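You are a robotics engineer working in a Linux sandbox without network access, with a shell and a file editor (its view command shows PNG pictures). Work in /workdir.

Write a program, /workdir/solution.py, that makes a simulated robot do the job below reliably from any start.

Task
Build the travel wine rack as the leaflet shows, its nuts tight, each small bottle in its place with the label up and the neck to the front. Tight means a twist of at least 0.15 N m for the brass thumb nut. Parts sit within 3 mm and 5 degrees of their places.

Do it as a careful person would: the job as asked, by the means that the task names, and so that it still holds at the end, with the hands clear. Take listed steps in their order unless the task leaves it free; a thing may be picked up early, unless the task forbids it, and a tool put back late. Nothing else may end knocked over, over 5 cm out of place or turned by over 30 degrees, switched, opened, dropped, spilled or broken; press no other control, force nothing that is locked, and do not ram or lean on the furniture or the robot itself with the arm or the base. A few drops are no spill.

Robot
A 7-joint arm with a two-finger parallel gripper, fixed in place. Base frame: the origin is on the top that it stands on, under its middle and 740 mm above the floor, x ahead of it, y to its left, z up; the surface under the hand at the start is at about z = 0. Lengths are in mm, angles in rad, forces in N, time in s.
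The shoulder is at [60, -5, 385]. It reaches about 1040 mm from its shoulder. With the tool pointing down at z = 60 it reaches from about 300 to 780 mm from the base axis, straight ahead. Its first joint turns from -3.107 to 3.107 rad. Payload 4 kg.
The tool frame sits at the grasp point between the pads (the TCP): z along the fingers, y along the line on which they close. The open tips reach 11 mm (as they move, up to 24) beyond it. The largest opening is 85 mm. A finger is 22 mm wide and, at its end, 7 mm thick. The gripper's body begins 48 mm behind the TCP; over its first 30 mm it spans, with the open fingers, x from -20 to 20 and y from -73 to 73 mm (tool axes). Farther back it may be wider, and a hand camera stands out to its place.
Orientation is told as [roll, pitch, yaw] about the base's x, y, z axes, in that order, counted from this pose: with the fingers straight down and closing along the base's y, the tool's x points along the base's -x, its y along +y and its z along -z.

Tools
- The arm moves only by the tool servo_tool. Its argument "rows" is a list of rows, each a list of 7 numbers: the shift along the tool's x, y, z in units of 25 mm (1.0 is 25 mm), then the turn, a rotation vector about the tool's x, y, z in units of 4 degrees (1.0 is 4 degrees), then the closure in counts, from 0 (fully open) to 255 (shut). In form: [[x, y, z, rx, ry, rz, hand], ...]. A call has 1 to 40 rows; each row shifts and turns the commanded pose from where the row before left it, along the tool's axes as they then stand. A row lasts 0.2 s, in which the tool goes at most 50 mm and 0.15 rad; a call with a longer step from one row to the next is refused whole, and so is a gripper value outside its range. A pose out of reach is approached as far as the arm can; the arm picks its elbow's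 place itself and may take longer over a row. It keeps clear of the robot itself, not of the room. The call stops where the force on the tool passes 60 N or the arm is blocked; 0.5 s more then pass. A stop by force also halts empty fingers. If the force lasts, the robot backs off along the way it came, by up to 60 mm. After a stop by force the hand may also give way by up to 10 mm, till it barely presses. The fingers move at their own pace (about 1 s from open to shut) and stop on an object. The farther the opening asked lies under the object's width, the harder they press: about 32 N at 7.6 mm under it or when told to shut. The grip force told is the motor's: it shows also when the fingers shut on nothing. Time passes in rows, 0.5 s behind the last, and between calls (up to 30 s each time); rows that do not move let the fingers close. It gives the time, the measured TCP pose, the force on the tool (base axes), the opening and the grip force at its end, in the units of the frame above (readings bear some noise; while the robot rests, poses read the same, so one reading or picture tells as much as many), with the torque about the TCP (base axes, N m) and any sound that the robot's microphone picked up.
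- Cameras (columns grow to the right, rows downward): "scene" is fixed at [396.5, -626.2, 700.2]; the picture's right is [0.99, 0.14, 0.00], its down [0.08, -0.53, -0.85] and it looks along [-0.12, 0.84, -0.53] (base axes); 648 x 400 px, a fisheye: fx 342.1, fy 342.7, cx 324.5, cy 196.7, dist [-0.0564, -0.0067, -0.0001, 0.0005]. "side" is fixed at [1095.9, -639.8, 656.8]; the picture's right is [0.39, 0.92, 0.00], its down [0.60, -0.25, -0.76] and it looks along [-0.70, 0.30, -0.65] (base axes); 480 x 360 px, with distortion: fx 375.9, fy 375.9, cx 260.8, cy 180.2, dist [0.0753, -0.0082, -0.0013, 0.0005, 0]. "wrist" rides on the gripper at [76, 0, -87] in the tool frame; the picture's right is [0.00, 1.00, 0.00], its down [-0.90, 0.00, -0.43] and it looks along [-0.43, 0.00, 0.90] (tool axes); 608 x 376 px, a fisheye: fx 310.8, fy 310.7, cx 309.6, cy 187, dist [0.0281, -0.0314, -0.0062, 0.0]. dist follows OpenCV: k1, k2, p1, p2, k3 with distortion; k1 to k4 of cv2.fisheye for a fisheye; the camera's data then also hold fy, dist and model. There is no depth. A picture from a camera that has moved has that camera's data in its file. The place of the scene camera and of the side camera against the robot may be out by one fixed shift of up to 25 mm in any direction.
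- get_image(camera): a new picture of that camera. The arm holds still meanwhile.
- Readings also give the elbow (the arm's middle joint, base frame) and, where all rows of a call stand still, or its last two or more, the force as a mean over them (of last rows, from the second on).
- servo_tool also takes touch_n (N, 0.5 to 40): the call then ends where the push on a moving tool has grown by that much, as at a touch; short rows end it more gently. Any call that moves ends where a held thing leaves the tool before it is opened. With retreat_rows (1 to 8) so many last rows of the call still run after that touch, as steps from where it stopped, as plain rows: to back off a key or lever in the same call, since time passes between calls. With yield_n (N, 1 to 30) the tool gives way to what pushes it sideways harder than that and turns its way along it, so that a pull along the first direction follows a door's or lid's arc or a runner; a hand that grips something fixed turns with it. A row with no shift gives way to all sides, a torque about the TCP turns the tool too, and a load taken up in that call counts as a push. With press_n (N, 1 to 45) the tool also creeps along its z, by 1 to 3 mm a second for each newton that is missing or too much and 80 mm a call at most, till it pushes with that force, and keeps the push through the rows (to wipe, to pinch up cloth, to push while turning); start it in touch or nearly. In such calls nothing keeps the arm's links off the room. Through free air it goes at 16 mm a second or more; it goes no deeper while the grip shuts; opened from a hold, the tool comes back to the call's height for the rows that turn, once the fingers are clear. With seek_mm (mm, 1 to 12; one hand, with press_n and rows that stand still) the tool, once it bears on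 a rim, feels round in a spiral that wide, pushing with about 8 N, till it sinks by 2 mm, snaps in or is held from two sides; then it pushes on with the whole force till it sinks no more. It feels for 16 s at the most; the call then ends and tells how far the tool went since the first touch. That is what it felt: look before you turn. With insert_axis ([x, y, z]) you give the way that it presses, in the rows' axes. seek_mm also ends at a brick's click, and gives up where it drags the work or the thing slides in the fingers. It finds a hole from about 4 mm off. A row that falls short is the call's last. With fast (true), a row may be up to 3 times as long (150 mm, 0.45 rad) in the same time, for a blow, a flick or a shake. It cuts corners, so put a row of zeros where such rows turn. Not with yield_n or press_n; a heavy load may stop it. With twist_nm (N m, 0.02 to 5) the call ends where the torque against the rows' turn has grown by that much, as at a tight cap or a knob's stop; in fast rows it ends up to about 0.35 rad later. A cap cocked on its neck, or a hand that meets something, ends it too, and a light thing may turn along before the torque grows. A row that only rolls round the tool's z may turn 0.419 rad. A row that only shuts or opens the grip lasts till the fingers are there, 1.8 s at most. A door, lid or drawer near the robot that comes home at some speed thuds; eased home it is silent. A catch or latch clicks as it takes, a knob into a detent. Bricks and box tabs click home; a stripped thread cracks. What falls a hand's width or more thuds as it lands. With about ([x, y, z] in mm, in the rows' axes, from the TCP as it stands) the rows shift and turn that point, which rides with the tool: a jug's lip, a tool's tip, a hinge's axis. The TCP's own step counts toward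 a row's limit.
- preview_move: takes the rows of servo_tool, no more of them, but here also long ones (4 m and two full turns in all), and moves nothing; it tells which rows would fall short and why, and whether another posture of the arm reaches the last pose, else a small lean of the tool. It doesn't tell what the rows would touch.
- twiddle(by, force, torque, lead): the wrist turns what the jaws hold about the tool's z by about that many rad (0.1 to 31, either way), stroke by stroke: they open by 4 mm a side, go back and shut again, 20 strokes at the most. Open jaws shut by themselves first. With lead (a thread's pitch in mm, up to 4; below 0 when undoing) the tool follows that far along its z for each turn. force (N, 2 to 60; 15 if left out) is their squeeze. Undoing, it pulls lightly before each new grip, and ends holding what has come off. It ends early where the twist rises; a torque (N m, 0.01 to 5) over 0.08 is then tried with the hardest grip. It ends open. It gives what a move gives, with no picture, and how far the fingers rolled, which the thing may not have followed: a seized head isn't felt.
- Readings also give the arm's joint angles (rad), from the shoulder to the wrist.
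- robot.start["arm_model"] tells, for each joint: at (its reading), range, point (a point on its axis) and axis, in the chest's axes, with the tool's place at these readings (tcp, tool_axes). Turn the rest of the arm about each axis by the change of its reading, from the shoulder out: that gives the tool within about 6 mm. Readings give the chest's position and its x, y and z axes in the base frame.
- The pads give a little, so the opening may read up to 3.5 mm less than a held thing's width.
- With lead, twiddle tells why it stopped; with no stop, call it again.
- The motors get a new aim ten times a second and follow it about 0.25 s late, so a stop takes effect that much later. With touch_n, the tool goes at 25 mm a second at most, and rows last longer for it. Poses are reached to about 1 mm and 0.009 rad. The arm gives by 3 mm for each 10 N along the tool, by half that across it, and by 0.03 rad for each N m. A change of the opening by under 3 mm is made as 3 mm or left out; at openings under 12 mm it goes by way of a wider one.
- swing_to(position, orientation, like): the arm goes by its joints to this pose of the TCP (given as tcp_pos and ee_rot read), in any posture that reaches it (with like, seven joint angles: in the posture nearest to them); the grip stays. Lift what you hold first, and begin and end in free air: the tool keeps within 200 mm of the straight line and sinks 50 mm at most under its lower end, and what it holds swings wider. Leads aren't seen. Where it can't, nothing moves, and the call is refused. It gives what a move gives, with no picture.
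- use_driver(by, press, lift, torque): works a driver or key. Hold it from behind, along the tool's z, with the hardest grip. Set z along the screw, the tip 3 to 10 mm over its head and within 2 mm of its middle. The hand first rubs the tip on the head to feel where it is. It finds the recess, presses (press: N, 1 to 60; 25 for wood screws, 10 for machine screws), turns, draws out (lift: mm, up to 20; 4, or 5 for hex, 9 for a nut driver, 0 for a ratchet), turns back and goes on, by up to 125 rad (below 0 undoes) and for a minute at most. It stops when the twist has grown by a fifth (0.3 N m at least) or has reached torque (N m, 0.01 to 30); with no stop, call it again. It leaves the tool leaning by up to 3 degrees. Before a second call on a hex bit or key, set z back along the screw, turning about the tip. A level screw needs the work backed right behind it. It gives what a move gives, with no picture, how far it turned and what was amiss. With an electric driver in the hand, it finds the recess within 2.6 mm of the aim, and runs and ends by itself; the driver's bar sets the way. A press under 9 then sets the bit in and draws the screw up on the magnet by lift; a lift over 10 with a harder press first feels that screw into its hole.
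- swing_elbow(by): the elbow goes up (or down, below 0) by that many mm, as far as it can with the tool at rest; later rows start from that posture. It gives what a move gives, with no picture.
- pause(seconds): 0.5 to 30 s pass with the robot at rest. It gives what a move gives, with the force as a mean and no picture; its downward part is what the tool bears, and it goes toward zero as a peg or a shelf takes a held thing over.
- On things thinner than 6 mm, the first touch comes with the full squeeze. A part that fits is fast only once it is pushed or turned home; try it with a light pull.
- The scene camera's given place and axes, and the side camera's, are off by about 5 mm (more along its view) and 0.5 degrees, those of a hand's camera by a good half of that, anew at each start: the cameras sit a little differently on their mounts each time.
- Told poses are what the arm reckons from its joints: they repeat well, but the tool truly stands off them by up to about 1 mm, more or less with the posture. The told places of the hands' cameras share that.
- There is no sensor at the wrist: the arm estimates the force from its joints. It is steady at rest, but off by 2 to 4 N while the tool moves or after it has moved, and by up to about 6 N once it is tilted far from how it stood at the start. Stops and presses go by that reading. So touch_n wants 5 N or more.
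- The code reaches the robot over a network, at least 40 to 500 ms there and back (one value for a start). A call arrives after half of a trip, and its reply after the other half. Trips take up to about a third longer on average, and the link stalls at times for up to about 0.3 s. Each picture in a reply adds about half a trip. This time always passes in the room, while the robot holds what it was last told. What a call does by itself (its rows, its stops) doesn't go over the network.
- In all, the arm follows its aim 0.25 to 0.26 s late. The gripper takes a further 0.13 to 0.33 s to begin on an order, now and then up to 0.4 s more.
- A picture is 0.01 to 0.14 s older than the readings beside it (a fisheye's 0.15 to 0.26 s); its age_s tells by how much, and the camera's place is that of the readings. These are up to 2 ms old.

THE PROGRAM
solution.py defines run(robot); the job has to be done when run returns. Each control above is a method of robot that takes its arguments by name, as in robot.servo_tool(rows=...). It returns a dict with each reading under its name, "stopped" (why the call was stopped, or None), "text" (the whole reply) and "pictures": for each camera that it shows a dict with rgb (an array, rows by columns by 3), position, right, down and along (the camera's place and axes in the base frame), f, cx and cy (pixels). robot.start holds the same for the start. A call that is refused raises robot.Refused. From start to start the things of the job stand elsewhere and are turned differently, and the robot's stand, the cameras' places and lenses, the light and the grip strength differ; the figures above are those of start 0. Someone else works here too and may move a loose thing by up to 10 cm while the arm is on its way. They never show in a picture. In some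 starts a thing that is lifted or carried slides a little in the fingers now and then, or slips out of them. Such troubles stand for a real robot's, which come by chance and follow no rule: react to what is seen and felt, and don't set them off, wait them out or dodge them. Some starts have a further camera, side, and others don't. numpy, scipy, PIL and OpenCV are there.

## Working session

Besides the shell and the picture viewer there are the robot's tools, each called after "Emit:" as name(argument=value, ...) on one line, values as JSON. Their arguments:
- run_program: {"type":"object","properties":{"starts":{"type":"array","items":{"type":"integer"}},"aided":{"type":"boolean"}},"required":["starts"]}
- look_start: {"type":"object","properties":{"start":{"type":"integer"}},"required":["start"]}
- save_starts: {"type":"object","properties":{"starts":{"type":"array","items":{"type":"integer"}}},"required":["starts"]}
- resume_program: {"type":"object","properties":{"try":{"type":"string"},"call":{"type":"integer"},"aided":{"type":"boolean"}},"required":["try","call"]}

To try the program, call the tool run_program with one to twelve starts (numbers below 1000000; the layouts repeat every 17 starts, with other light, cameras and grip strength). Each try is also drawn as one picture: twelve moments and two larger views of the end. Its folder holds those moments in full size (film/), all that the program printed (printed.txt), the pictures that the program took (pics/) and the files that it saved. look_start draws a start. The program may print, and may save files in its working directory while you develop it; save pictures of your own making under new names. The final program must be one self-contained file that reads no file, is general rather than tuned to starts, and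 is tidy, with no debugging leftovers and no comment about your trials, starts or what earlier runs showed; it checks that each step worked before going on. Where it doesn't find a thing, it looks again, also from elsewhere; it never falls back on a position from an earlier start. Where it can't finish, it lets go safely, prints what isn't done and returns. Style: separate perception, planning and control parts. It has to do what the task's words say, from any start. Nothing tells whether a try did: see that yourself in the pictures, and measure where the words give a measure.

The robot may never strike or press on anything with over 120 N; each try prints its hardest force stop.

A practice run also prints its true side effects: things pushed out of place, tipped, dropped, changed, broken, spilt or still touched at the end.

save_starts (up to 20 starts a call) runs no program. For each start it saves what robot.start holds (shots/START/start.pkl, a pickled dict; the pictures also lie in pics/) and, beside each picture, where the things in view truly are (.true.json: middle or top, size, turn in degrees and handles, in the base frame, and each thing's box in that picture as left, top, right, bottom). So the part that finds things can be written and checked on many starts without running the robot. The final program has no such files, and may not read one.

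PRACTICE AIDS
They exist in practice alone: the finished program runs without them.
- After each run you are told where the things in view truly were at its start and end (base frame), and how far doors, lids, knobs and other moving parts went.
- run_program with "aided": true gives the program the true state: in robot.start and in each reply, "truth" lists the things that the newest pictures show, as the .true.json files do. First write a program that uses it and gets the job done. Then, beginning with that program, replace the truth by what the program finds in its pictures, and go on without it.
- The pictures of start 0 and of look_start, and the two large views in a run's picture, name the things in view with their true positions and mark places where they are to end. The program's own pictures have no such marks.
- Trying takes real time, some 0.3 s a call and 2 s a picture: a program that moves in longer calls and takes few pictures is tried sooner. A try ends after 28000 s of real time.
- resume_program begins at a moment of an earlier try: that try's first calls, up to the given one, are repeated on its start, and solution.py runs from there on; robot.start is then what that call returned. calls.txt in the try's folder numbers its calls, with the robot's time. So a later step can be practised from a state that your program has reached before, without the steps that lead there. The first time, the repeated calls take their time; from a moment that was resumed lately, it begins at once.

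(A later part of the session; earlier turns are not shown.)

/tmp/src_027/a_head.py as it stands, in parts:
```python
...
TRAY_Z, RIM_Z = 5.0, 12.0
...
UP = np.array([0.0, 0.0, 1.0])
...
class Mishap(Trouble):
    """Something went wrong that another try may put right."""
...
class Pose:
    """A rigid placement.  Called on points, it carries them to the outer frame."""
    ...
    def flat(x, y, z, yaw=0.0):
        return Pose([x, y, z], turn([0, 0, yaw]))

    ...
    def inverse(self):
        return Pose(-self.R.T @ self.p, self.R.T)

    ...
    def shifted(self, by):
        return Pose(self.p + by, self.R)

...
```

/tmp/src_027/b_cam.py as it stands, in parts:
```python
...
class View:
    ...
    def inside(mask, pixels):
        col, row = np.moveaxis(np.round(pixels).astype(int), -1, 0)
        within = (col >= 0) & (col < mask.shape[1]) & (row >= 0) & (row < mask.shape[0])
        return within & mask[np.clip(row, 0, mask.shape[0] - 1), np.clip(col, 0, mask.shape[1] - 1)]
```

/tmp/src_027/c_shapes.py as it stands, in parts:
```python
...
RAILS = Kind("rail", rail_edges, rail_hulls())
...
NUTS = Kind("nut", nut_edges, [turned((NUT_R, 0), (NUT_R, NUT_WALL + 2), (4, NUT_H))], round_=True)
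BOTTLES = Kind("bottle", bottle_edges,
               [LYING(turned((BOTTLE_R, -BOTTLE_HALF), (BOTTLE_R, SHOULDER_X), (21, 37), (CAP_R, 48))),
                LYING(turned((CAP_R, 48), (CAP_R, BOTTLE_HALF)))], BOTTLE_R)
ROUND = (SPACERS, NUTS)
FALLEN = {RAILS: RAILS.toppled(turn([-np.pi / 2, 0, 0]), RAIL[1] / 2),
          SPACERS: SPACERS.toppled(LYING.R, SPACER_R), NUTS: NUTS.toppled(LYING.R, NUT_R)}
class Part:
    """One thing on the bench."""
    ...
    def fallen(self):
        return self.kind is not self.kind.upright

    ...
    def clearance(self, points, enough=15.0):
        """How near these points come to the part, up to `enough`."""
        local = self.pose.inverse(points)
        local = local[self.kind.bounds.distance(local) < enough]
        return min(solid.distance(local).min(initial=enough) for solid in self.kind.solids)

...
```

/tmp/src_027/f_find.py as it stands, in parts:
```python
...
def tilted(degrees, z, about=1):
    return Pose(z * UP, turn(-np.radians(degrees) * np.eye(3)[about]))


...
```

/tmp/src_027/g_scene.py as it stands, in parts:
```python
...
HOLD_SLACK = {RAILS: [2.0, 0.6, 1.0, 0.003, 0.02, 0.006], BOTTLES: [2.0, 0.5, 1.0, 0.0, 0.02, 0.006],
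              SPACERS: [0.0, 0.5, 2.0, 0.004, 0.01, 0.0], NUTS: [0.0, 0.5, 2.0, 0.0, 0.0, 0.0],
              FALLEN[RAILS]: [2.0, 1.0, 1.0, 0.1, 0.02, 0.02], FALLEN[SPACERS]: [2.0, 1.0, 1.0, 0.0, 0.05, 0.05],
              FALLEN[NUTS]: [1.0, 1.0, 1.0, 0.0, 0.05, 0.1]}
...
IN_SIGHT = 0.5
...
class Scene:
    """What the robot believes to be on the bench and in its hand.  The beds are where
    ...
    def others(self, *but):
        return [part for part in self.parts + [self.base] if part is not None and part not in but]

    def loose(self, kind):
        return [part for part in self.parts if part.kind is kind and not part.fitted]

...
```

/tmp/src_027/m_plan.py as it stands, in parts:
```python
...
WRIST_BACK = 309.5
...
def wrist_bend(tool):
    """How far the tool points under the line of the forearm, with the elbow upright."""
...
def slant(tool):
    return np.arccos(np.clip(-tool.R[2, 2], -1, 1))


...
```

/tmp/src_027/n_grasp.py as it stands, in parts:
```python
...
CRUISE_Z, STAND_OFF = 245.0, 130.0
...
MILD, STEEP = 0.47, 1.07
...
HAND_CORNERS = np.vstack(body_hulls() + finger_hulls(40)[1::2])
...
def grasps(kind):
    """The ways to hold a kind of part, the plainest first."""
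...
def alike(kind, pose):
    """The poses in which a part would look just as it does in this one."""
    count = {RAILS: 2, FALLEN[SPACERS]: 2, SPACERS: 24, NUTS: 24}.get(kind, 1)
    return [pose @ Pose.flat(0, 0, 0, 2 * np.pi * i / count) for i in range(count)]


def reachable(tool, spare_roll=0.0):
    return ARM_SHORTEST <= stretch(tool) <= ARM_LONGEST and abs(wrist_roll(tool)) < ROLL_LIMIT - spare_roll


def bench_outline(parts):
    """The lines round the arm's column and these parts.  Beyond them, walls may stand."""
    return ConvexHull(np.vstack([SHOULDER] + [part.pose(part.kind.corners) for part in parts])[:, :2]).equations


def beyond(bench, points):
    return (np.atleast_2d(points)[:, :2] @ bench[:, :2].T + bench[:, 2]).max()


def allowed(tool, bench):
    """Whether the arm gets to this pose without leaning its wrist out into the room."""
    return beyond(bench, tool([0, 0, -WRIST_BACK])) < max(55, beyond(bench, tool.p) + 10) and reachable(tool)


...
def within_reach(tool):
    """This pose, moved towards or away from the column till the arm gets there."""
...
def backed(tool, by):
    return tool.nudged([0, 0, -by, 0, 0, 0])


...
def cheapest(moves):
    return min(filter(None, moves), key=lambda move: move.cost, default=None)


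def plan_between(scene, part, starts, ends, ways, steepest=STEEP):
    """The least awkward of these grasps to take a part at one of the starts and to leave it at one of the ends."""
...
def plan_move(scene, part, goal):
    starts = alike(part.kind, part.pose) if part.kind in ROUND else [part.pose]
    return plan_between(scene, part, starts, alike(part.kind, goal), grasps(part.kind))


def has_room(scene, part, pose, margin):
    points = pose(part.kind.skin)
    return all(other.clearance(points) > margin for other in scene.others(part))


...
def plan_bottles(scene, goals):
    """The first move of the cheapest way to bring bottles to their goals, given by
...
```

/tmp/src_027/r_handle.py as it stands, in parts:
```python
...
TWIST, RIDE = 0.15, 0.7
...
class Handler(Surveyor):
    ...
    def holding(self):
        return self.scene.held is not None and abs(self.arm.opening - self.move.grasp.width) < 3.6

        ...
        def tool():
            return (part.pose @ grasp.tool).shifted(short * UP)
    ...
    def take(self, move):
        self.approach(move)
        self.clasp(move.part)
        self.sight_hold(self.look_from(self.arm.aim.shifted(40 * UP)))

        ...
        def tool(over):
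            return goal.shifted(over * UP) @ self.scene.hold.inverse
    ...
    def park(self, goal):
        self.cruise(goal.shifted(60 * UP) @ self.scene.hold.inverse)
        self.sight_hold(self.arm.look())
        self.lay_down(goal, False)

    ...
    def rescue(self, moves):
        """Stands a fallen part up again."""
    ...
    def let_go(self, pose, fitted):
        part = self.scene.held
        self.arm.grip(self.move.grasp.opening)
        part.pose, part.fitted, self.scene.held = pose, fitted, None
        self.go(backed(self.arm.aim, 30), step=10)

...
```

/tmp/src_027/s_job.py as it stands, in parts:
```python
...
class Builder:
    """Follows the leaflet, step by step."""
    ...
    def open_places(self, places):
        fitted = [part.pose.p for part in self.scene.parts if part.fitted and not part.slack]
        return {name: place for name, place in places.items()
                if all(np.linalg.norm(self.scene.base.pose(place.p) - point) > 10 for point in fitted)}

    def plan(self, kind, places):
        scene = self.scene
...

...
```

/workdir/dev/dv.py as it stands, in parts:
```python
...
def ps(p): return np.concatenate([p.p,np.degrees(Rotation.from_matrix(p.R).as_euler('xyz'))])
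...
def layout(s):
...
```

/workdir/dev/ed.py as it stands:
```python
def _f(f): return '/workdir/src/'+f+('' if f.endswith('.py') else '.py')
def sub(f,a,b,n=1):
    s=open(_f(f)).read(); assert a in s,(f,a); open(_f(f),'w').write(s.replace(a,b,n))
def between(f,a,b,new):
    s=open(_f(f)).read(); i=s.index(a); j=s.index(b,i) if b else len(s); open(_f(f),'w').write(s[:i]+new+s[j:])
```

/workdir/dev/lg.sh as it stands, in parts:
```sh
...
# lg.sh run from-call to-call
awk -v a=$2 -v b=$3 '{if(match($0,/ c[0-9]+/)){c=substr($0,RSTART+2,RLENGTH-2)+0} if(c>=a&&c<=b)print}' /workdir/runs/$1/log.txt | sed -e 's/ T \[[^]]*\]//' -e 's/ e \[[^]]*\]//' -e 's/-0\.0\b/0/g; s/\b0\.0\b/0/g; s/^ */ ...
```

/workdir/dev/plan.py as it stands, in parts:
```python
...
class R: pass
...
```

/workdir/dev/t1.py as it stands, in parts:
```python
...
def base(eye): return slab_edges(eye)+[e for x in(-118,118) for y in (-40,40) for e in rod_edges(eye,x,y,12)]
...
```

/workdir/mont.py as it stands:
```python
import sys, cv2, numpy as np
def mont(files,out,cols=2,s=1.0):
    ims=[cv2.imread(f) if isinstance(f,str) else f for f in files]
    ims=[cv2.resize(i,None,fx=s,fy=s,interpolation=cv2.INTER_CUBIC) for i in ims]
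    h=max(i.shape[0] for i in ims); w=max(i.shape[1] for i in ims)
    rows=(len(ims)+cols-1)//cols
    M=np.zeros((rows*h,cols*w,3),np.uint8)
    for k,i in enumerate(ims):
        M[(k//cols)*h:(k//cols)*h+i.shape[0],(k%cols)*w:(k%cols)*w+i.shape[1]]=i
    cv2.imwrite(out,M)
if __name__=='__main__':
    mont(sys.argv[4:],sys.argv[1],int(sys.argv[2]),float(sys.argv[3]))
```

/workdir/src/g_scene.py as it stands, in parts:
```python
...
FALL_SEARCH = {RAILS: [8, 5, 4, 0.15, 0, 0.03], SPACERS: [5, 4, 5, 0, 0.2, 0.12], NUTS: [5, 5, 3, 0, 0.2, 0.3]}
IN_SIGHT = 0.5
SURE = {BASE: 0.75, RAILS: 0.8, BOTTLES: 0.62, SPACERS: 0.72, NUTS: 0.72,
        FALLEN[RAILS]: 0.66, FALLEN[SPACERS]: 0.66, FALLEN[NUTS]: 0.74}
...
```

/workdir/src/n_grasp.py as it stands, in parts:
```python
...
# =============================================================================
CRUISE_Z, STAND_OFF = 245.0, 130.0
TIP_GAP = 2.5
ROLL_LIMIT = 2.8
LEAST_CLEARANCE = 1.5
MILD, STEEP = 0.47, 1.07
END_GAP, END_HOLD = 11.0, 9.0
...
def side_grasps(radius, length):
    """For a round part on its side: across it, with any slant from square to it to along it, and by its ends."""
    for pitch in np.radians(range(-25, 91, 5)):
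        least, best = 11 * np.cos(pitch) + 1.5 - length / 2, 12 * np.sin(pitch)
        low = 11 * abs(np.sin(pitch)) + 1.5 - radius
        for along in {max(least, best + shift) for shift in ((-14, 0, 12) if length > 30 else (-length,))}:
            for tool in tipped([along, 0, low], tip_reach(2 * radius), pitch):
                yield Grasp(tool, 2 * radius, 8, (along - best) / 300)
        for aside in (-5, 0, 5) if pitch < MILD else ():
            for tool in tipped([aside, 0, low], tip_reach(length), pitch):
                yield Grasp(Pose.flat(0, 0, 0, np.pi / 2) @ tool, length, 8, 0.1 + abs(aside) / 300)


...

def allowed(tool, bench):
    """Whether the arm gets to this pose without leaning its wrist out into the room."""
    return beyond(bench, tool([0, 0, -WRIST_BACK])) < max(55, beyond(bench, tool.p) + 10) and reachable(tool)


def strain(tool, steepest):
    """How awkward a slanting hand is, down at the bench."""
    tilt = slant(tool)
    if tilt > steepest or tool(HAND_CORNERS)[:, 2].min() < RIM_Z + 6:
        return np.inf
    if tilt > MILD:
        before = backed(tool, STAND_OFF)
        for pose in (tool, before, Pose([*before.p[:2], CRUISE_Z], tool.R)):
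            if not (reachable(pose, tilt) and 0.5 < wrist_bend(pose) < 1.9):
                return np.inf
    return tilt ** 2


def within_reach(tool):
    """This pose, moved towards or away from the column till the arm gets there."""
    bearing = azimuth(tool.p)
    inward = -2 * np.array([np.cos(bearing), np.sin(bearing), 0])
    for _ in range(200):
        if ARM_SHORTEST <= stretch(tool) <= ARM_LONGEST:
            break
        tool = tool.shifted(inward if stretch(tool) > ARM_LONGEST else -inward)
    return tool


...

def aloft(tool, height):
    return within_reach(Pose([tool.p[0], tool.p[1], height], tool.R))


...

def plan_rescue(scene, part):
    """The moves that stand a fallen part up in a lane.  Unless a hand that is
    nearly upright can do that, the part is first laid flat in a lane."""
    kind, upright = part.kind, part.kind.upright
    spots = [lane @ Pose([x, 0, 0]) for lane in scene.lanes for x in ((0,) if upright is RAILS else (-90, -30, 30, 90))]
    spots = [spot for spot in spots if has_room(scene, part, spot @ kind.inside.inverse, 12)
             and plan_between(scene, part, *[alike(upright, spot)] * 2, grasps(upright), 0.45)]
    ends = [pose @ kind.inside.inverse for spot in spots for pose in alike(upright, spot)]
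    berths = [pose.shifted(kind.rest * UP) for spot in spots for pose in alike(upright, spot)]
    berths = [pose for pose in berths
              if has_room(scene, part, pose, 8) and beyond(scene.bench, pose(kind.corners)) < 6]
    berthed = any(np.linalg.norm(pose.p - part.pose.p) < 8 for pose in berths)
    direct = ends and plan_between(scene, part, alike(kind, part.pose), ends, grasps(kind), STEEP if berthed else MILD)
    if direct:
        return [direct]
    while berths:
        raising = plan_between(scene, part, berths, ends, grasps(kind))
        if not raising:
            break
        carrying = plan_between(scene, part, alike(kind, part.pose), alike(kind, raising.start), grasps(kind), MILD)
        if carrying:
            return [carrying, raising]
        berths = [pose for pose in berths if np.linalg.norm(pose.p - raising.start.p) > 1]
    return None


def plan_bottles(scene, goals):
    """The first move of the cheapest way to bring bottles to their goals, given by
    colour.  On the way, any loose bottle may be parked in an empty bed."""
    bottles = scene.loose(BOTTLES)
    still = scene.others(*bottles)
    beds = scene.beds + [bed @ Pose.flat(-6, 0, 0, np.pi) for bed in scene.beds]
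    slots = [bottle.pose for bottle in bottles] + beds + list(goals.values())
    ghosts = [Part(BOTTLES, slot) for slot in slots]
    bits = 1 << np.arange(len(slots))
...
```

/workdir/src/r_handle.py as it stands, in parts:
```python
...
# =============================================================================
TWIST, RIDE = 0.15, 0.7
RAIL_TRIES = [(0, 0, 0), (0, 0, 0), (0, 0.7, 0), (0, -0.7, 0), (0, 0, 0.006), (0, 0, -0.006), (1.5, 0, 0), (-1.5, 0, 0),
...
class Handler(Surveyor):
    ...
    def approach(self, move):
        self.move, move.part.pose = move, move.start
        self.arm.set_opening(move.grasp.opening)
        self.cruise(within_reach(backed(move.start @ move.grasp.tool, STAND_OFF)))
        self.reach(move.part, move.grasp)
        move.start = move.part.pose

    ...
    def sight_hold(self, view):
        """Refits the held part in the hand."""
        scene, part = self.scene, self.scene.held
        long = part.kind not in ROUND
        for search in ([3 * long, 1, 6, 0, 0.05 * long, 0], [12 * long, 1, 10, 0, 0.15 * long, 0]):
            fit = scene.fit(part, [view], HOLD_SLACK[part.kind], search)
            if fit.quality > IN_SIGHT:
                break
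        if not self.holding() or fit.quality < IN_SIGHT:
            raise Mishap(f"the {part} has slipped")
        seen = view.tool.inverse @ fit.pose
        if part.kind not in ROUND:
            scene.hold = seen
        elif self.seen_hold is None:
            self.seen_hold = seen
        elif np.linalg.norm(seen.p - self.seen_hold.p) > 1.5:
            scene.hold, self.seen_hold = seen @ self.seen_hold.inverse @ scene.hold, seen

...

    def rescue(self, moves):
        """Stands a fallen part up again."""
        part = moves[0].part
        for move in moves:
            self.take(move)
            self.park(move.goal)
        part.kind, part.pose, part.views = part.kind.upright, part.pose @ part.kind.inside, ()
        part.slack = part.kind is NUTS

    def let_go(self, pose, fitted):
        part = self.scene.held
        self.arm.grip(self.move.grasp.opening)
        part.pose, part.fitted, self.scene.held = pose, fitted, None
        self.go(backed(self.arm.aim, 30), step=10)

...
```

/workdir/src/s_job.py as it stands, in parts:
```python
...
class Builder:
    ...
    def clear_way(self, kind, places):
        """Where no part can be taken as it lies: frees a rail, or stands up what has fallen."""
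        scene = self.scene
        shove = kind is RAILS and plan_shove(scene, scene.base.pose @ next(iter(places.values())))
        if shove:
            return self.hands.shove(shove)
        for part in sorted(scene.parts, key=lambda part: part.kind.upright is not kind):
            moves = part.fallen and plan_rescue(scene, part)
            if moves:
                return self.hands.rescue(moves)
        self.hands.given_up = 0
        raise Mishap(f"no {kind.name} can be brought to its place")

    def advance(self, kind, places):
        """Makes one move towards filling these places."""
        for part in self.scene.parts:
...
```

```bash
cd /workdir; grep -h SOUND runs/02[07]*/log.txt | sed 's/.*heard://' | cut -c1-60 | sort | uniq -c | sort -rn | head -5; cat > /tmp/a.py <<'E'
exec(open('/workdir/dev/ed.py').read())
sub('r_handle','TWIST, RIDE = 0.15, 0.7','TWIST, RIDE = 0.15, 0.4')
sub('r_handle','''        long = part.kind not in ROUND
        for search in ([3 * long, 1, 6, 0, 0.05 * long, 0], [12 * long, 1, 10, 0, 0.15 * long, 0]):
            fit = scene.fit(part, [view], HOLD_SLACK[part.kind], search)
            if fit.quality > IN_SIGHT:
                break
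        if not self.holding() or fit.quality < IN_SIGHT:
            raise Mishap(f"the {part} has slipped")
        seen = view.tool.inverse @ fit.pose
        if part.kind not in ROUND:
''','''        long = part.kind not in ROUND
        for search in ([3 * long, 1, 6, 0, 0.05 * long, 0], [12 * long, 1, 10, 0, 0.15 * long, 0]):
            fit = scene.fit(part, [view], HOLD_SLACK[part.kind], search)
            if fit.quality > IN_SIGHT:
                break
        if not self.holding() or fit.quality < (IN_SIGHT if long else FAINT):
            raise Mishap(f"the {part} has slipped")
        seen = view.tool.inverse @ fit.pose
        if long:
''')
sub('g_scene','IN_SIGHT = 0.5\n','IN_SIGHT, FAINT = 0.5, 0.35\n')
# room for the wrist
sub('n_grasp','CRUISE_Z, STAND_OFF = 245.0, 130.0\n','CRUISE_Z = 245.0\n')
between('n_grasp','def allowed(','def within_reach(','''def allowed(tool, bench):
    """Whether the arm gets to this pose without leaning its wrist out into the room."""
    wrist = stand_off(tool)([0, 0, -WRIST_BACK])
    return beyond(bench, wrist) < max(55 - 120 * slant(tool) ** 2, beyond(bench, tool.p) + 10 - 80 * (slant(tool) > MILD)) and reachable(tool)


def strain(tool, steepest):
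    """How awkward a slanting hand is, down at the bench."""
    tilt = slant(tool)
    if tilt > steepest or tool(HAND_CORNERS)[:, 2].min() < RIM_Z + 6:
        return np.inf
    if tilt > MILD:
        for pose in (tool, stand_off(tool), Pose([*stand_off(tool).p[:2], CRUISE_Z], tool.R)):
            if not (reachable(pose, tilt) and 0.5 < wrist_bend(pose) < 1.9):
                return np.inf
    return tilt ** 2


''')
sub('n_grasp','''def aloft(''','''def stand_off(tool):
    """The pose from which the hand comes in to this one."""
    return backed(tool, 130 if slant(tool) < 0.65 else 60)


def aloft(''')
sub('r_handle','within_reach(backed(move.start @ move.grasp.tool, STAND_OFF))','within_reach(stand_off(move.start @ move.grasp.tool))')
sub('n_grasp','for pitch in np.radians(range(-25, 91, 5)):','for pitch in np.radians(range(-60, 91, 5)):')
sub('n_grasp','for aside in (-5, 0, 5) if pitch < MILD else ():','for aside in (-5, 0, 5) if abs(pitch) < MILD else ():')
between('n_grasp','def plan_rescue(','def plan_bottles(','''def free_spots(scene, part):
    """The places, in a bed or a lane, where there is room for a part to stand."""
    kind = part.kind.upright
    spots = scene.beds if kind is BOTTLES else [
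        lane @ Pose([x, 0, 0]) for lane in scene.lanes for x in ((0,) if kind is RAILS else (-90, -30, 30, 90))]
    return [spot for spot in spots if has_room(scene, part, spot @ part.kind.inside.inverse, 12)]


def plan_clearing(scene, part):
    """A move that takes a loose neighbour out of a part's way."""
    points = part.pose(part.kind.skin)
    near = [other for other in scene.others(part, scene.base) if not (other.fitted or other.fallen)]
    for other in sorted(near, key=lambda other: other.clearance(points, NEIGHBOURLY)):
        if other.clearance(points, NEIGHBOURLY) < NEIGHBOURLY:
            move = cheapest(plan_move(scene, other, spot) for spot in free_spots(scene, other)
                            if Part(other.kind, spot).clearance(points, 2 * NEIGHBOURLY) > 1.5 * NEIGHBOURLY)
            if move:
                return move
    return None


def plan_rescue(scene, part):
    """The moves that stand a fallen part up in a lane.  Unless a hand that is
    nearly upright can do that, the part is first laid flat in a lane."""
    kind, upright = part.kind, part.kind.upright
    spots = [pose for spot in free_spots(scene, part) if plan_between(scene, part, *[alike(upright, spot)] * 2, grasps(upright))
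             for pose in alike(upright, spot)]
    starts, ends = alike(kind, part.pose), [spot @ kind.inside.inverse for spot in spots]
    berths = [pose for pose in (spot.shifted(kind.rest * UP) for spot in spots)
              if has_room(scene, part, pose, 8) and beyond(scene.bench, pose(kind.corners)) < 6]
    berthed = any(np.linalg.norm(pose.p - part.pose.p) < 8 for pose in berths)
    direct = ends and plan_between(scene, part, starts, ends, grasps(kind), STEEP if berthed else MILD)
    if direct:
        return [direct]
    takeable = plan_between(scene, part, starts, starts, grasps(kind), MILD)
    while berths and takeable:
        raising = plan_between(scene, part, berths, ends, grasps(kind))
        if not raising:
            break
        carrying = plan_between(scene, part, starts, alike(kind, raising.start), grasps(kind), MILD)
        if carrying:
            return [carrying, raising]
        berths = [pose for pose in berths if np.linalg.norm(pose.p - raising.start.p) > 1 or pose.R[:, 0] @ raising.start.R[:, 0] < 0]
    return None


''')
sub('n_grasp','LEAST_CLEARANCE = 1.5\n','LEAST_CLEARANCE, NEIGHBOURLY = 1.5, 40.0\n')
sub('s_job','''        """Where no part can be taken as it lies: frees a rail, or stands up what has fallen."""''','''        """Where no part can be taken as it lies: frees a rail, stands up what has fallen, or makes room."""''')
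between('s_job','        for part in sorted(scene.parts, key=lambda part: part.kind.upright is not kind):','        self.hands.given_up = 0','''        for part in sorted(scene.parts, key=lambda part: part.kind.upright is not kind):
            moves = part.fallen and plan_rescue(scene, part)
            if moves:
                return self.hands.rescue(moves)
            move = part.kind.upright is kind and not part.fitted and plan_clearing(scene, part)
            if move:
                self.hands.take(move)
                return self.hands.park(move.goal)
''')
E
python3 /tmp/a.py; cat > dev/plan3.py <<'E'
exec(open('/workdir/dev/dv.py').read())
# Monte Carlo of fallen parts; args: kinds layouts...
Arm=lambda r:None
def deg(t): return '%.0f%s/w%.0f'%(np.degrees(slant(t)),'h' if t.R[2,0]>0 else 'l',beyond(sc.bench,stand_off(t)([0,0,-WRIST_BACK])))
for s in ([int(a) for a in sys.argv[2:]] or range(17)):
    rng=np.random.default_rng(s)
    sc=Scene(); sc.base,sc.parts=layout(s); sc.beds=[b.pose for b in sc.loose(BOTTLES)]; sc.lanes=[b.pose for b in sc.loose(RAILS)]; sc.bench=bench_outline(sc.others())
    homes={k:[p.pose for p in sc.loose(k)] for k in ROUND}
    b=Builder(None); b.scene=sc
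    for name,kind,places in b.steps[:5]:
        while b.open_places(places):
            if kind in ROUND and kind.name[0] in sys.argv[1] and len(b.open_places(places))==1:
                p=sc.loose(kind)[0]; keep={q:q.pose for q in sc.parts}
                for i in range(3):
                    p.kind=FALLEN[kind]
                    while 1:
                        p.pose=Pose.flat(*(homes[kind][rng.integers(4)].p[:2]+rng.normal(0,35,2)),5+p.kind.rest,rng.uniform(0,6.28))@tilted(rng.choice([0,0,-50,35]) if kind is NUTS else 0,0)
                        if has_room(sc,p,p.pose,0) and (i==0 or not has_room(sc,p,p.pose,8)): break
                    t=time.time(); o=[]
                    for _ in range(3):
                        M=plan_rescue(sc,p)
                        if M: o.append(' | '.join('%s > %s %s'%(deg(m.start@m.grasp.tool),m.goal.p[:2].round(),deg(m.goal@m.grasp.tool)) for m in M)); break
                        m=plan_clearing(sc,p)
                        if not m: o.append('NONE '+' '.join(str(q) for q in sc.others(p) if q.clearance(p.pose(p.kind.skin),25)<25)); break
                        o.append('clear %s;'%m.part); m.part.pose=m.goal
                    print(s,kind.name,ps(p.pose)[[0,1,4,5]].round(),'%.0fs'%(time.time()-t),*o,flush=True)
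                    for q in keep: q.pose=keep[q]
                p.kind=kind
            m=b.plan(kind,b.open_places(places))
            pl=sc.base.pose.inverse@m.goal; m.part.pose=m.goal; m.part.fitted=pl.p[2]>40 or kind is not BOTTLES; m.part.slack=False
E
export OMP_NUM_THREADS=1; (timeout 560 python3 dev/plan.py > /tmp/p1.txt 2>&1 &); timeout 560 python3 dev/plan3.py sn 14 2 4 8 10 > /tmp/p2.txt 2>&1; cat /tmp/p1.txt /tmp/p2.txt | sed 's/  */ /g'
```

```text
      2  thud stopped in row 4: the held thing left the tool; the co
0 | 0 0 | r6 b12 w11 | 0 0 0 4 | 6 12 | 0 0 0 0 | g0 p0 y0 wx -0 16s
1 | 0 0 | r6 p7p w22 b0 | 0 0 0 0 | 15 24 | 0 0 0 0 | p16 g0 y0 wx 1 17s
2 | 0 0 | r6 b9 w11 | 0 0 0 8 | 6 12 | 0 0 0 0 | g0 p0 y0 wx 1 18s
3 | 0 0 | r6 b0 y3p p13p w29p w3 | 0 0 0 0 | 24 33 | 0 0 0 0 | g0 p0 y0 wx -2 22s
4 | 0 3 | r7 b16 w3 | 4 12 8 16 | 0 0 | 4*4 12*16 0 0 | g0 p0 y0 wx -15 18s
5 | 0 0 | r6 b6 y3p p13p w29p w3 | 0 0 0 0 | 24 33 | 0 0 0 0 | g0 p0 y0 wx 0 22s
6 | 0 0 | r6 p7p w22 b0 | 0 0 0 0 | 15 24 | 0 0 0 0 | g0 p0 y0 wx 2 19s
7 | 0 0 | b0 r13 y3p p13p w29p w3 | 0 0 0 0 | 24 33 | 0 0 0 0 | g0 p0 y12 wx -0 22s
8 | 0 0 | r7 b9 w11 | 4 4 4 12 | 6 12 | 0 4*4 0 0 | g0 p0 y0 wx -2 17s
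9 | 0 0 | r6 b0 w11 | 0 0 0 4 | 6 12 | 0 0 0 0 | g0 p0 y0 wx 1 15s
10 | 0 0 | r7 b9 w3 | 8 4 4 12 | 0 6 | 8*8 4*4 0 0 | g0 p0 y0 wx -2 19s
11 | 0 0 | r7 b0 w3 | 4 4 0 8 | 0 6 | 4*4 0 0 0 | g0 p0 y0 wx 0 20s
12 | 0 0 | r6 p7p w23 b0 | 0 0 0 0 | 15 24 | 0 0 0 0 | g0 p0 y0 wx 0 19s
13 | 0 0 | r6 p6p w19 b8p b6 | 0 0 0 8 | 9 15 | 0 0 0 0 | y0 p12 g6 wx 1 21s
14 | 0 0 | r6 b6 y3p p13p w29p w3 | 0 0 0 0 | 24 33 | 0 0 0 0 | g6 p0 y0 wx -2 23s
15 | 0 0 | r6 b0 y3p p13p w29p w3 | 0 0 0 0 | 24 33 | 0 0 0 0 | g0 p0 y0 wx -1 21s
16 | 0 0 | r6 p7p w22 b0 | 0 0 0 0 | 15 24 | 0 0 0 0 | g0 p0 y0 wx -1 19s
14 spacer [ 657. -208. 0. -86.] 14s 5l/w-134 > [ 197. -419.] 5l/w-61 | 45l/w-22 > [ 189. -473.] 45h/w-114
14 spacer [ 214. -221. 0. -28.] 12s 10l/w-220 > [ 197. -419.] 10l/w-53 | 45l/w-22 > [ 189. -473.] 45h/w-114
14 spacer [ 628. -295. 0. -1.] 12s 5l/w-176 > [ 197. -419.] 5l/w-61 | 45l/w-22 > [ 189. -473.] 45h/w-114
14 nut [ 220. -362. -35. 73.] 2s 25h/w-145 > [ 78. -402.] 30l/w8
14 nut [ 192. -388. -35. 5.] 4s clear purple bottle; 25l/w-112 > [ 751. -463.] 30h/w-17
14 nut [ 205. -316. 50. -82.] 13s clear purple bottle; 25l/w21 > [ 197. -419.] 25h/w-25 | 45l/w-24 > [ 189. -473.] 45h/w-112
2 spacer [ 551. -266. 0. 33.] 4s clear nut; clear yellow bottle; NONE base
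2 spacer [ 579. -271. 0. -158.] 11s 15l/w-77 > [ 106. -420.] 15l/w-57 | 45l/w-49 > [ 104. -474.] 45h/w-68
2 spacer [ 579. -262. 0. 71.] 11s 5l/w-175 > [ 106. -420.] 5l/w-62 | 45l/w-49 > [ 104. -474.] 45h/w-68
2 nut [ 592. -309. 0. -143.] 14s clear yellow bottle; 0l/w-166 > [ 591. -463.] 0l/w-12 | 45h/w-58 > [ 106. -420.] 45l/w-49
2 nut [ 601. -329. -35. 75.] 13s clear yellow bottle; 20l/w3 > [ 591. -463.] 15h/w-129 | 45h/w-58 > [ 106. -420.] 45l/w-49
2 nut [ 595. -329. 0. 141.] 14s clear yellow bottle; 0l/w-147 > [ 591. -463.] 0l/w-14 | 45h/w-58 > [ 106. -420.] 45l/w-49
4 spacer [504. 282. 0. 29.] 19s clear yellow bottle; 0l/w-34 > [671. 93.] 0l/w-64 | 40h/w-28 > [710. 55.] 50l/w-39
4 spacer [545. 164. 0. -24.] 17s clear nut; NONE base
4 spacer [589. 299. 0. -37.] 20s clear purple bottle; clear yellow bottle; 0l/w-61 > [671. 93.] 0l/w-64 | 40l/w-28 > [710. 55.] 50h/w-39
4 nut [ 358. -114. -35. -132.] 2s 25l/w-119 > [838. 183.] 30h/w-84
4 nut [659. 128. -35. 31.] 4s clear yellow bottle; 20l/w-54 > [795. 140.] 35h/w-44
4 nut [ 565. 212. -35. -135.] 2s 15h/w-158 > [ 346. -227.] 40l/w-17
8 spacer [ 522. -250. 0. -76.] 16s 5l/w-172 > [ 126. -415.] 5l/w-67 | 45l/w-76 > [ 12. -464.] 45h/w-43
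8 spacer [ 590. -253. 0. -147.] 15s 5h/w-154 > [ 126. -415.] 5h/w-66 | 45l/w-76 > [ 12. -464.] 45h/w-43
8 spacer [ 530. -181. 0. -131.] 15s 10l/w17 > [ 126. -415.] 10l/w-68 | 45l/w-76 > [ 12. -464.] 45h/w-43
8 nut [ 522. -333. 50. 139.] 88s NONE 
8 nut [ 599. -242. -35. 91.] 4s clear yellow bottle; 20h/w40 > [ 126. -415.] 35l/w-6
8 nut [ 598. -293. -35. 72.] 4s clear yellow bottle; 25l/w31 > [ 771. -463.] 30h/w-117
10 spacer [ 494. -279. 0. 54.] 12s 0l/w-151 > [ 94. -453.] 0l/w-24 | 45l/w-47 > [ 34. -458.] 45h/w-42
10 spacer [ 479. -241. 0. -92.] 13s 0l/w-118 > [ 94. -453.] 0l/w-24 | 45l/w-47 > [ 34. -458.] 45h/w-42
10 spacer [ 108. -265. 0. 25.] 13s 0l/w-218 > [ 94. -453.] 0l/w-24 | 45l/w-47 > [ 34. -458.] 45h/w-42
10 nut [ 99. -268. -35. -60.] 2s 25l/w-42 > [ 721. -463.] 30h/w-11
10 nut [ 547. -347. 0. 5.] 13s 10h/w-120 > [ 34. -458.] 10h/w-14 | 45h/w-41 > [ 90. -399.] 45l/w-28
10 nut [ 549. -285. 0. 12.] 18s clear yellow bottle; 0l/w-155 > [ 541. -463.] 0l/w-12 | 45h/w-63 > [ 90. -399.] 45l/w-28
```

```bash
cd /workdir; cat > /tmp/a.py <<'E'
exec(open('/workdir/dev/ed.py').read())
between('n_grasp','def plan_rescue(','def plan_bottles(','''def plan_rescue(scene, part):
    """The next move towards standing a fallen part up in a lane.  Unless a hand that
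    is nearly upright can do that, the part is first laid flat in a lane."""
    kind, upright = part.kind, part.kind.upright
    spots = [pose for spot in free_spots(scene, part) if plan_between(scene, part, *[alike(upright, spot)] * 2, grasps(upright))
             for pose in alike(upright, spot)]
    starts, ends = alike(kind, part.pose), [spot @ kind.inside.inverse for spot in spots]
    berths = [pose for pose in (spot.shifted(kind.rest * UP) for spot in spots)
              if has_room(scene, part, pose, 8) and beyond(scene.bench, pose(kind.corners)) < 6]
    if not berths:
        return None
    berthed = any(np.linalg.norm(pose.p - part.pose.p) < 8 for pose in berths)
    move = plan_between(scene, part, starts, ends, grasps(kind), STEEP if berthed else MILD)
    raising = not move and plan_between(scene, part, berths, ends, grasps(kind))
    if raising:
        for steepest, goals in product((MILD, STEEP), [alike(kind, raising.start)] + [berths] * (not berthed)):
            move = move or plan_between(scene, part, starts, goals, grasps(kind), steepest)
    return move


''')
between('r_handle','    def rescue(self, moves):','    def let_go(','''    def relocate(self, move):
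        """Takes a loose part to another place on the bench, where a fallen one may come to stand."""
        part = move.part
        self.take(move)
        self.park(move.goal)
        if part.fallen and (part.pose @ part.kind.inside).R[2, 2] > 0.99:
            part.kind, part.pose, part.views = part.kind.upright, part.pose @ part.kind.inside, ()
            part.slack = part.kind is NUTS

''')
between('s_job','        for part in sorted(scene.parts, key=lambda part: part.kind.upright is not kind):','        self.hands.given_up = 0','''        for part in sorted(scene.parts, key=lambda part: part.kind.upright is not kind):
            move = part.fallen and plan_rescue(scene, part)
            if not move and part.kind.upright is kind and not part.fitted:
                move = plan_clearing(scene, part)
            if move:
                return self.hands.relocate(move)
''')
s=open('/workdir/dev/plan3.py').read()
s=s.replace('''                    for _ in range(3):
                        M=plan_rescue(sc,p)
                        if M: o.append(' | '.join('%s > %s %s'%(deg(m.start@m.grasp.tool),m.goal.p[:2].round(),deg(m.goal@m.grasp.tool)) for m in M)); break
''','''                    for _ in range(6):
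                        m=plan_rescue(sc,p)
                        if m:
                            o.append('%s > %s %s |'%(deg(m.start@m.grasp.tool),m.goal.p[:2].round(),deg(m.goal@m.grasp.tool))); p.pose=m.goal
                            if (p.pose@p.kind.inside).R[2,2]>.99: break
                            continue
''')
open('/workdir/dev/plan3.py','w').write(s)
E
python3 /tmp/a.py; export OMP_NUM_THREADS=1; (timeout 560 python3 dev/plan3.py sn 8 4 > /tmp/p1.txt 2>&1 &); timeout 560 python3 dev/plan3.py sn 2 13 > /tmp/p2.txt 2>&1; sleep 30; cat /tmp/p1.txt /tmp/p2.txt | sed 's/  */ /g'
```

```text
<sys>:0: UserWarning: Gimbal lock detected. Setting third angle to zero since it is not possible to uniquely determine all angles.
8 spacer [ 12. -464. -90. 0.] 20s 5l/w-172 > [ 126. -415.] 5l/w-67 | 45l/w-76 > [ 12. -464.] 45h/w-43 |
8 spacer [ 12. -464. -90. 0.] 19s 5h/w-154 > [ 126. -415.] 5h/w-66 | 45l/w-76 > [ 12. -464.] 45h/w-43 |
8 spacer [ 12. -464. -90. 0.] 18s 10l/w17 > [ 126. -415.] 10l/w-68 | 45l/w-76 > [ 12. -464.] 45h/w-43 |
8 nut [ 711. -463. -90. 0.] 29s 5h/w-167 > [ 126. -415.] 45l/w-76 | 0l/w-64 > [ 126. -415.] 0l/w-65 | 45l/w-75 > [ 711. -463.] 45h/w-30 |
8 nut [ 126. -415. -90. 0.] 14s clear yellow bottle; 20h/w40 > [ 126. -415.] 35l/w-6 |
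8 nut [ 771. -463. -90. 0.] 15s clear yellow bottle; 25l/w31 > [ 771. -463.] 30h/w-117 |
4 spacer [710. 55. -90. 0.] 23s clear yellow bottle; 0l/w-34 > [671. 93.] 0l/w-64 | 40h/w-28 > [710. 55.] 50l/w-39 |
4 spacer [545. 164. 0. -24.] 19s clear nut; NONE base
4 spacer [710. 55. -90. 0.] 31s clear purple bottle; clear yellow bottle; 0l/w-61 > [671. 93.] 0l/w-64 | 40l/w-28 > [710. 55.] 50h/w-39 |
4 nut [838. 183. -90. 0.] 3s 25l/w-119 > [838. 183.] 30h/w-84 |
4 nut [795. 140. -90. 0.] 15s clear yellow bottle; 20l/w-54 > [795. 140.] 35h/w-44 |
4 nut [ 346. -227. -90. 0.] 2s 15h/w-158 > [ 346. -227.] 40l/w-17 |
2 spacer [ 551. -266. 0. 33.] 36s clear nut; clear yellow bottle; NONE base
<sys>:0: UserWarning: Gimbal lock detected. Setting third angle to zero since it is not possible to uniquely determine all angles.
2 spacer [ 104. -474. -90. 0.] 14s 15l/w-77 > [ 106. -420.] 15l/w-57 | 45l/w-49 > [ 104. -474.] 45h/w-68 |
2 spacer [ 104. -474. -90. 0.] 14s 5l/w-175 > [ 106. -420.] 5l/w-62 | 45l/w-49 > [ 104. -474.] 45h/w-68 |
2 nut [ 106. -420. -90. 0.] 28s clear yellow bottle; 0l/w-166 > [ 591. -463.] 0l/w-12 | 45h/w-58 > [ 106. -420.] 45l/w-49 |
2 nut [ 106. -420. -90. 0.] 26s clear yellow bottle; 20l/w3 > [ 591. -463.] 15h/w-129 | 45h/w-58 > [ 106. -420.] 45l/w-49 |
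2 nut [ 106. -420. -90. 0.] 27s clear yellow bottle; 0l/w-147 > [ 591. -463.] 0l/w-14 | 45h/w-58 > [ 106. -420.] 45l/w-49 |
13 spacer [ 200. -420. -90. 0.] 17s 10l/w-24 > [ 200. -420.] 10l/w-18 | 45l/w-24 > [ 200. -420.] 45h/w-163 |
13 spacer [ 200. -420. -90. 0.] 18s 0l/w-150 > [ 200. -420.] 0l/w-15 | 45l/w-24 > [ 200. -420.] 45h/w-163 |
13 spacer [ 200. -420. -90. 0.] 34s clear yellow bottle; 0l/w-65 > [ 200. -420.] 0l/w-15 | 45l/w-24 > [ 200. -420.] 45h/w-163 |
13 nut [ 200. -420. -90. 0.] 29s clear yellow bottle; 15h/w-13 > [ 701. -413.] 15h/w-133 | 45h/w-42 > [ 200. -420.] 45l/w-23 |
13 nut [ 200. -420. -90. 0.] 29s clear yellow bottle; 15l/w-81 > [ 701. -413.] 15l/w-133 | 45h/w-42 > [ 200. -420.] 45l/w-23 |
13 nut [ 200. -420. -90. 0.] 42s clear yellow bottle; 25h/w13 > [ 197. -366.] 25l/w24 | 10h/w2 > [ 701. -413.] 10h/w-13 | 45h/w-42 > [ 200. -420.] 45l/w-23 |
```

```bash
cd /workdir && ls && wc -l src/*.py && ls dev && cat b.sh
```

```text
__pycache__
b.sh
dev
mont.py
pics
pr.sh
runs
shots
solution.py
src
start0
v
  179 src/a_head.py
   75 src/b_cam.py
  226 src/c_shapes.py
  131 src/d_fit.py
  181 src/f_find.py
  144 src/g_scene.py
   77 src/m_plan.py
  385 src/n_grasp.py
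  128 src/p_arm.py
  141 src/q_survey.py
  317 src/r_handle.py
  129 src/s_job.py
 2113 total
after.py
ba.py
camt.py
crop.py
ctx.sh
dbg.py
drops.py
dv.py
e1.py
e14.py
e15.py
e16.py
e17.py
e18.py
e19.py
e2.py
e20.py
e21.py
e22.py
e3.py
e4.py
e5.py
e6.py
e7.py
e8.py
e9.py
ed.py
ev.sh
f1.py
f2.py
f3.py
lg.sh
lib0.py
lib1.py
perch.py
plan.py
plan2.py
plan3.py
r1.py
r2.py
resume
s1.py
s10.py
s11.py
s12.py
s13.py
s14.py
s15.py
s16.py
s17.py
s18.py
s2.py
s3.py
s4.py
s5.py
s6.py
s7.py
s8.py
s9.py
slide.py
t1.py
t2.py
t3.py
tab.py
tw.py
#!/bin/bash
cd /workdir; cat src/[a-z]_*.py "$@" > solution.py; python3 -m py_compile solution.py
```

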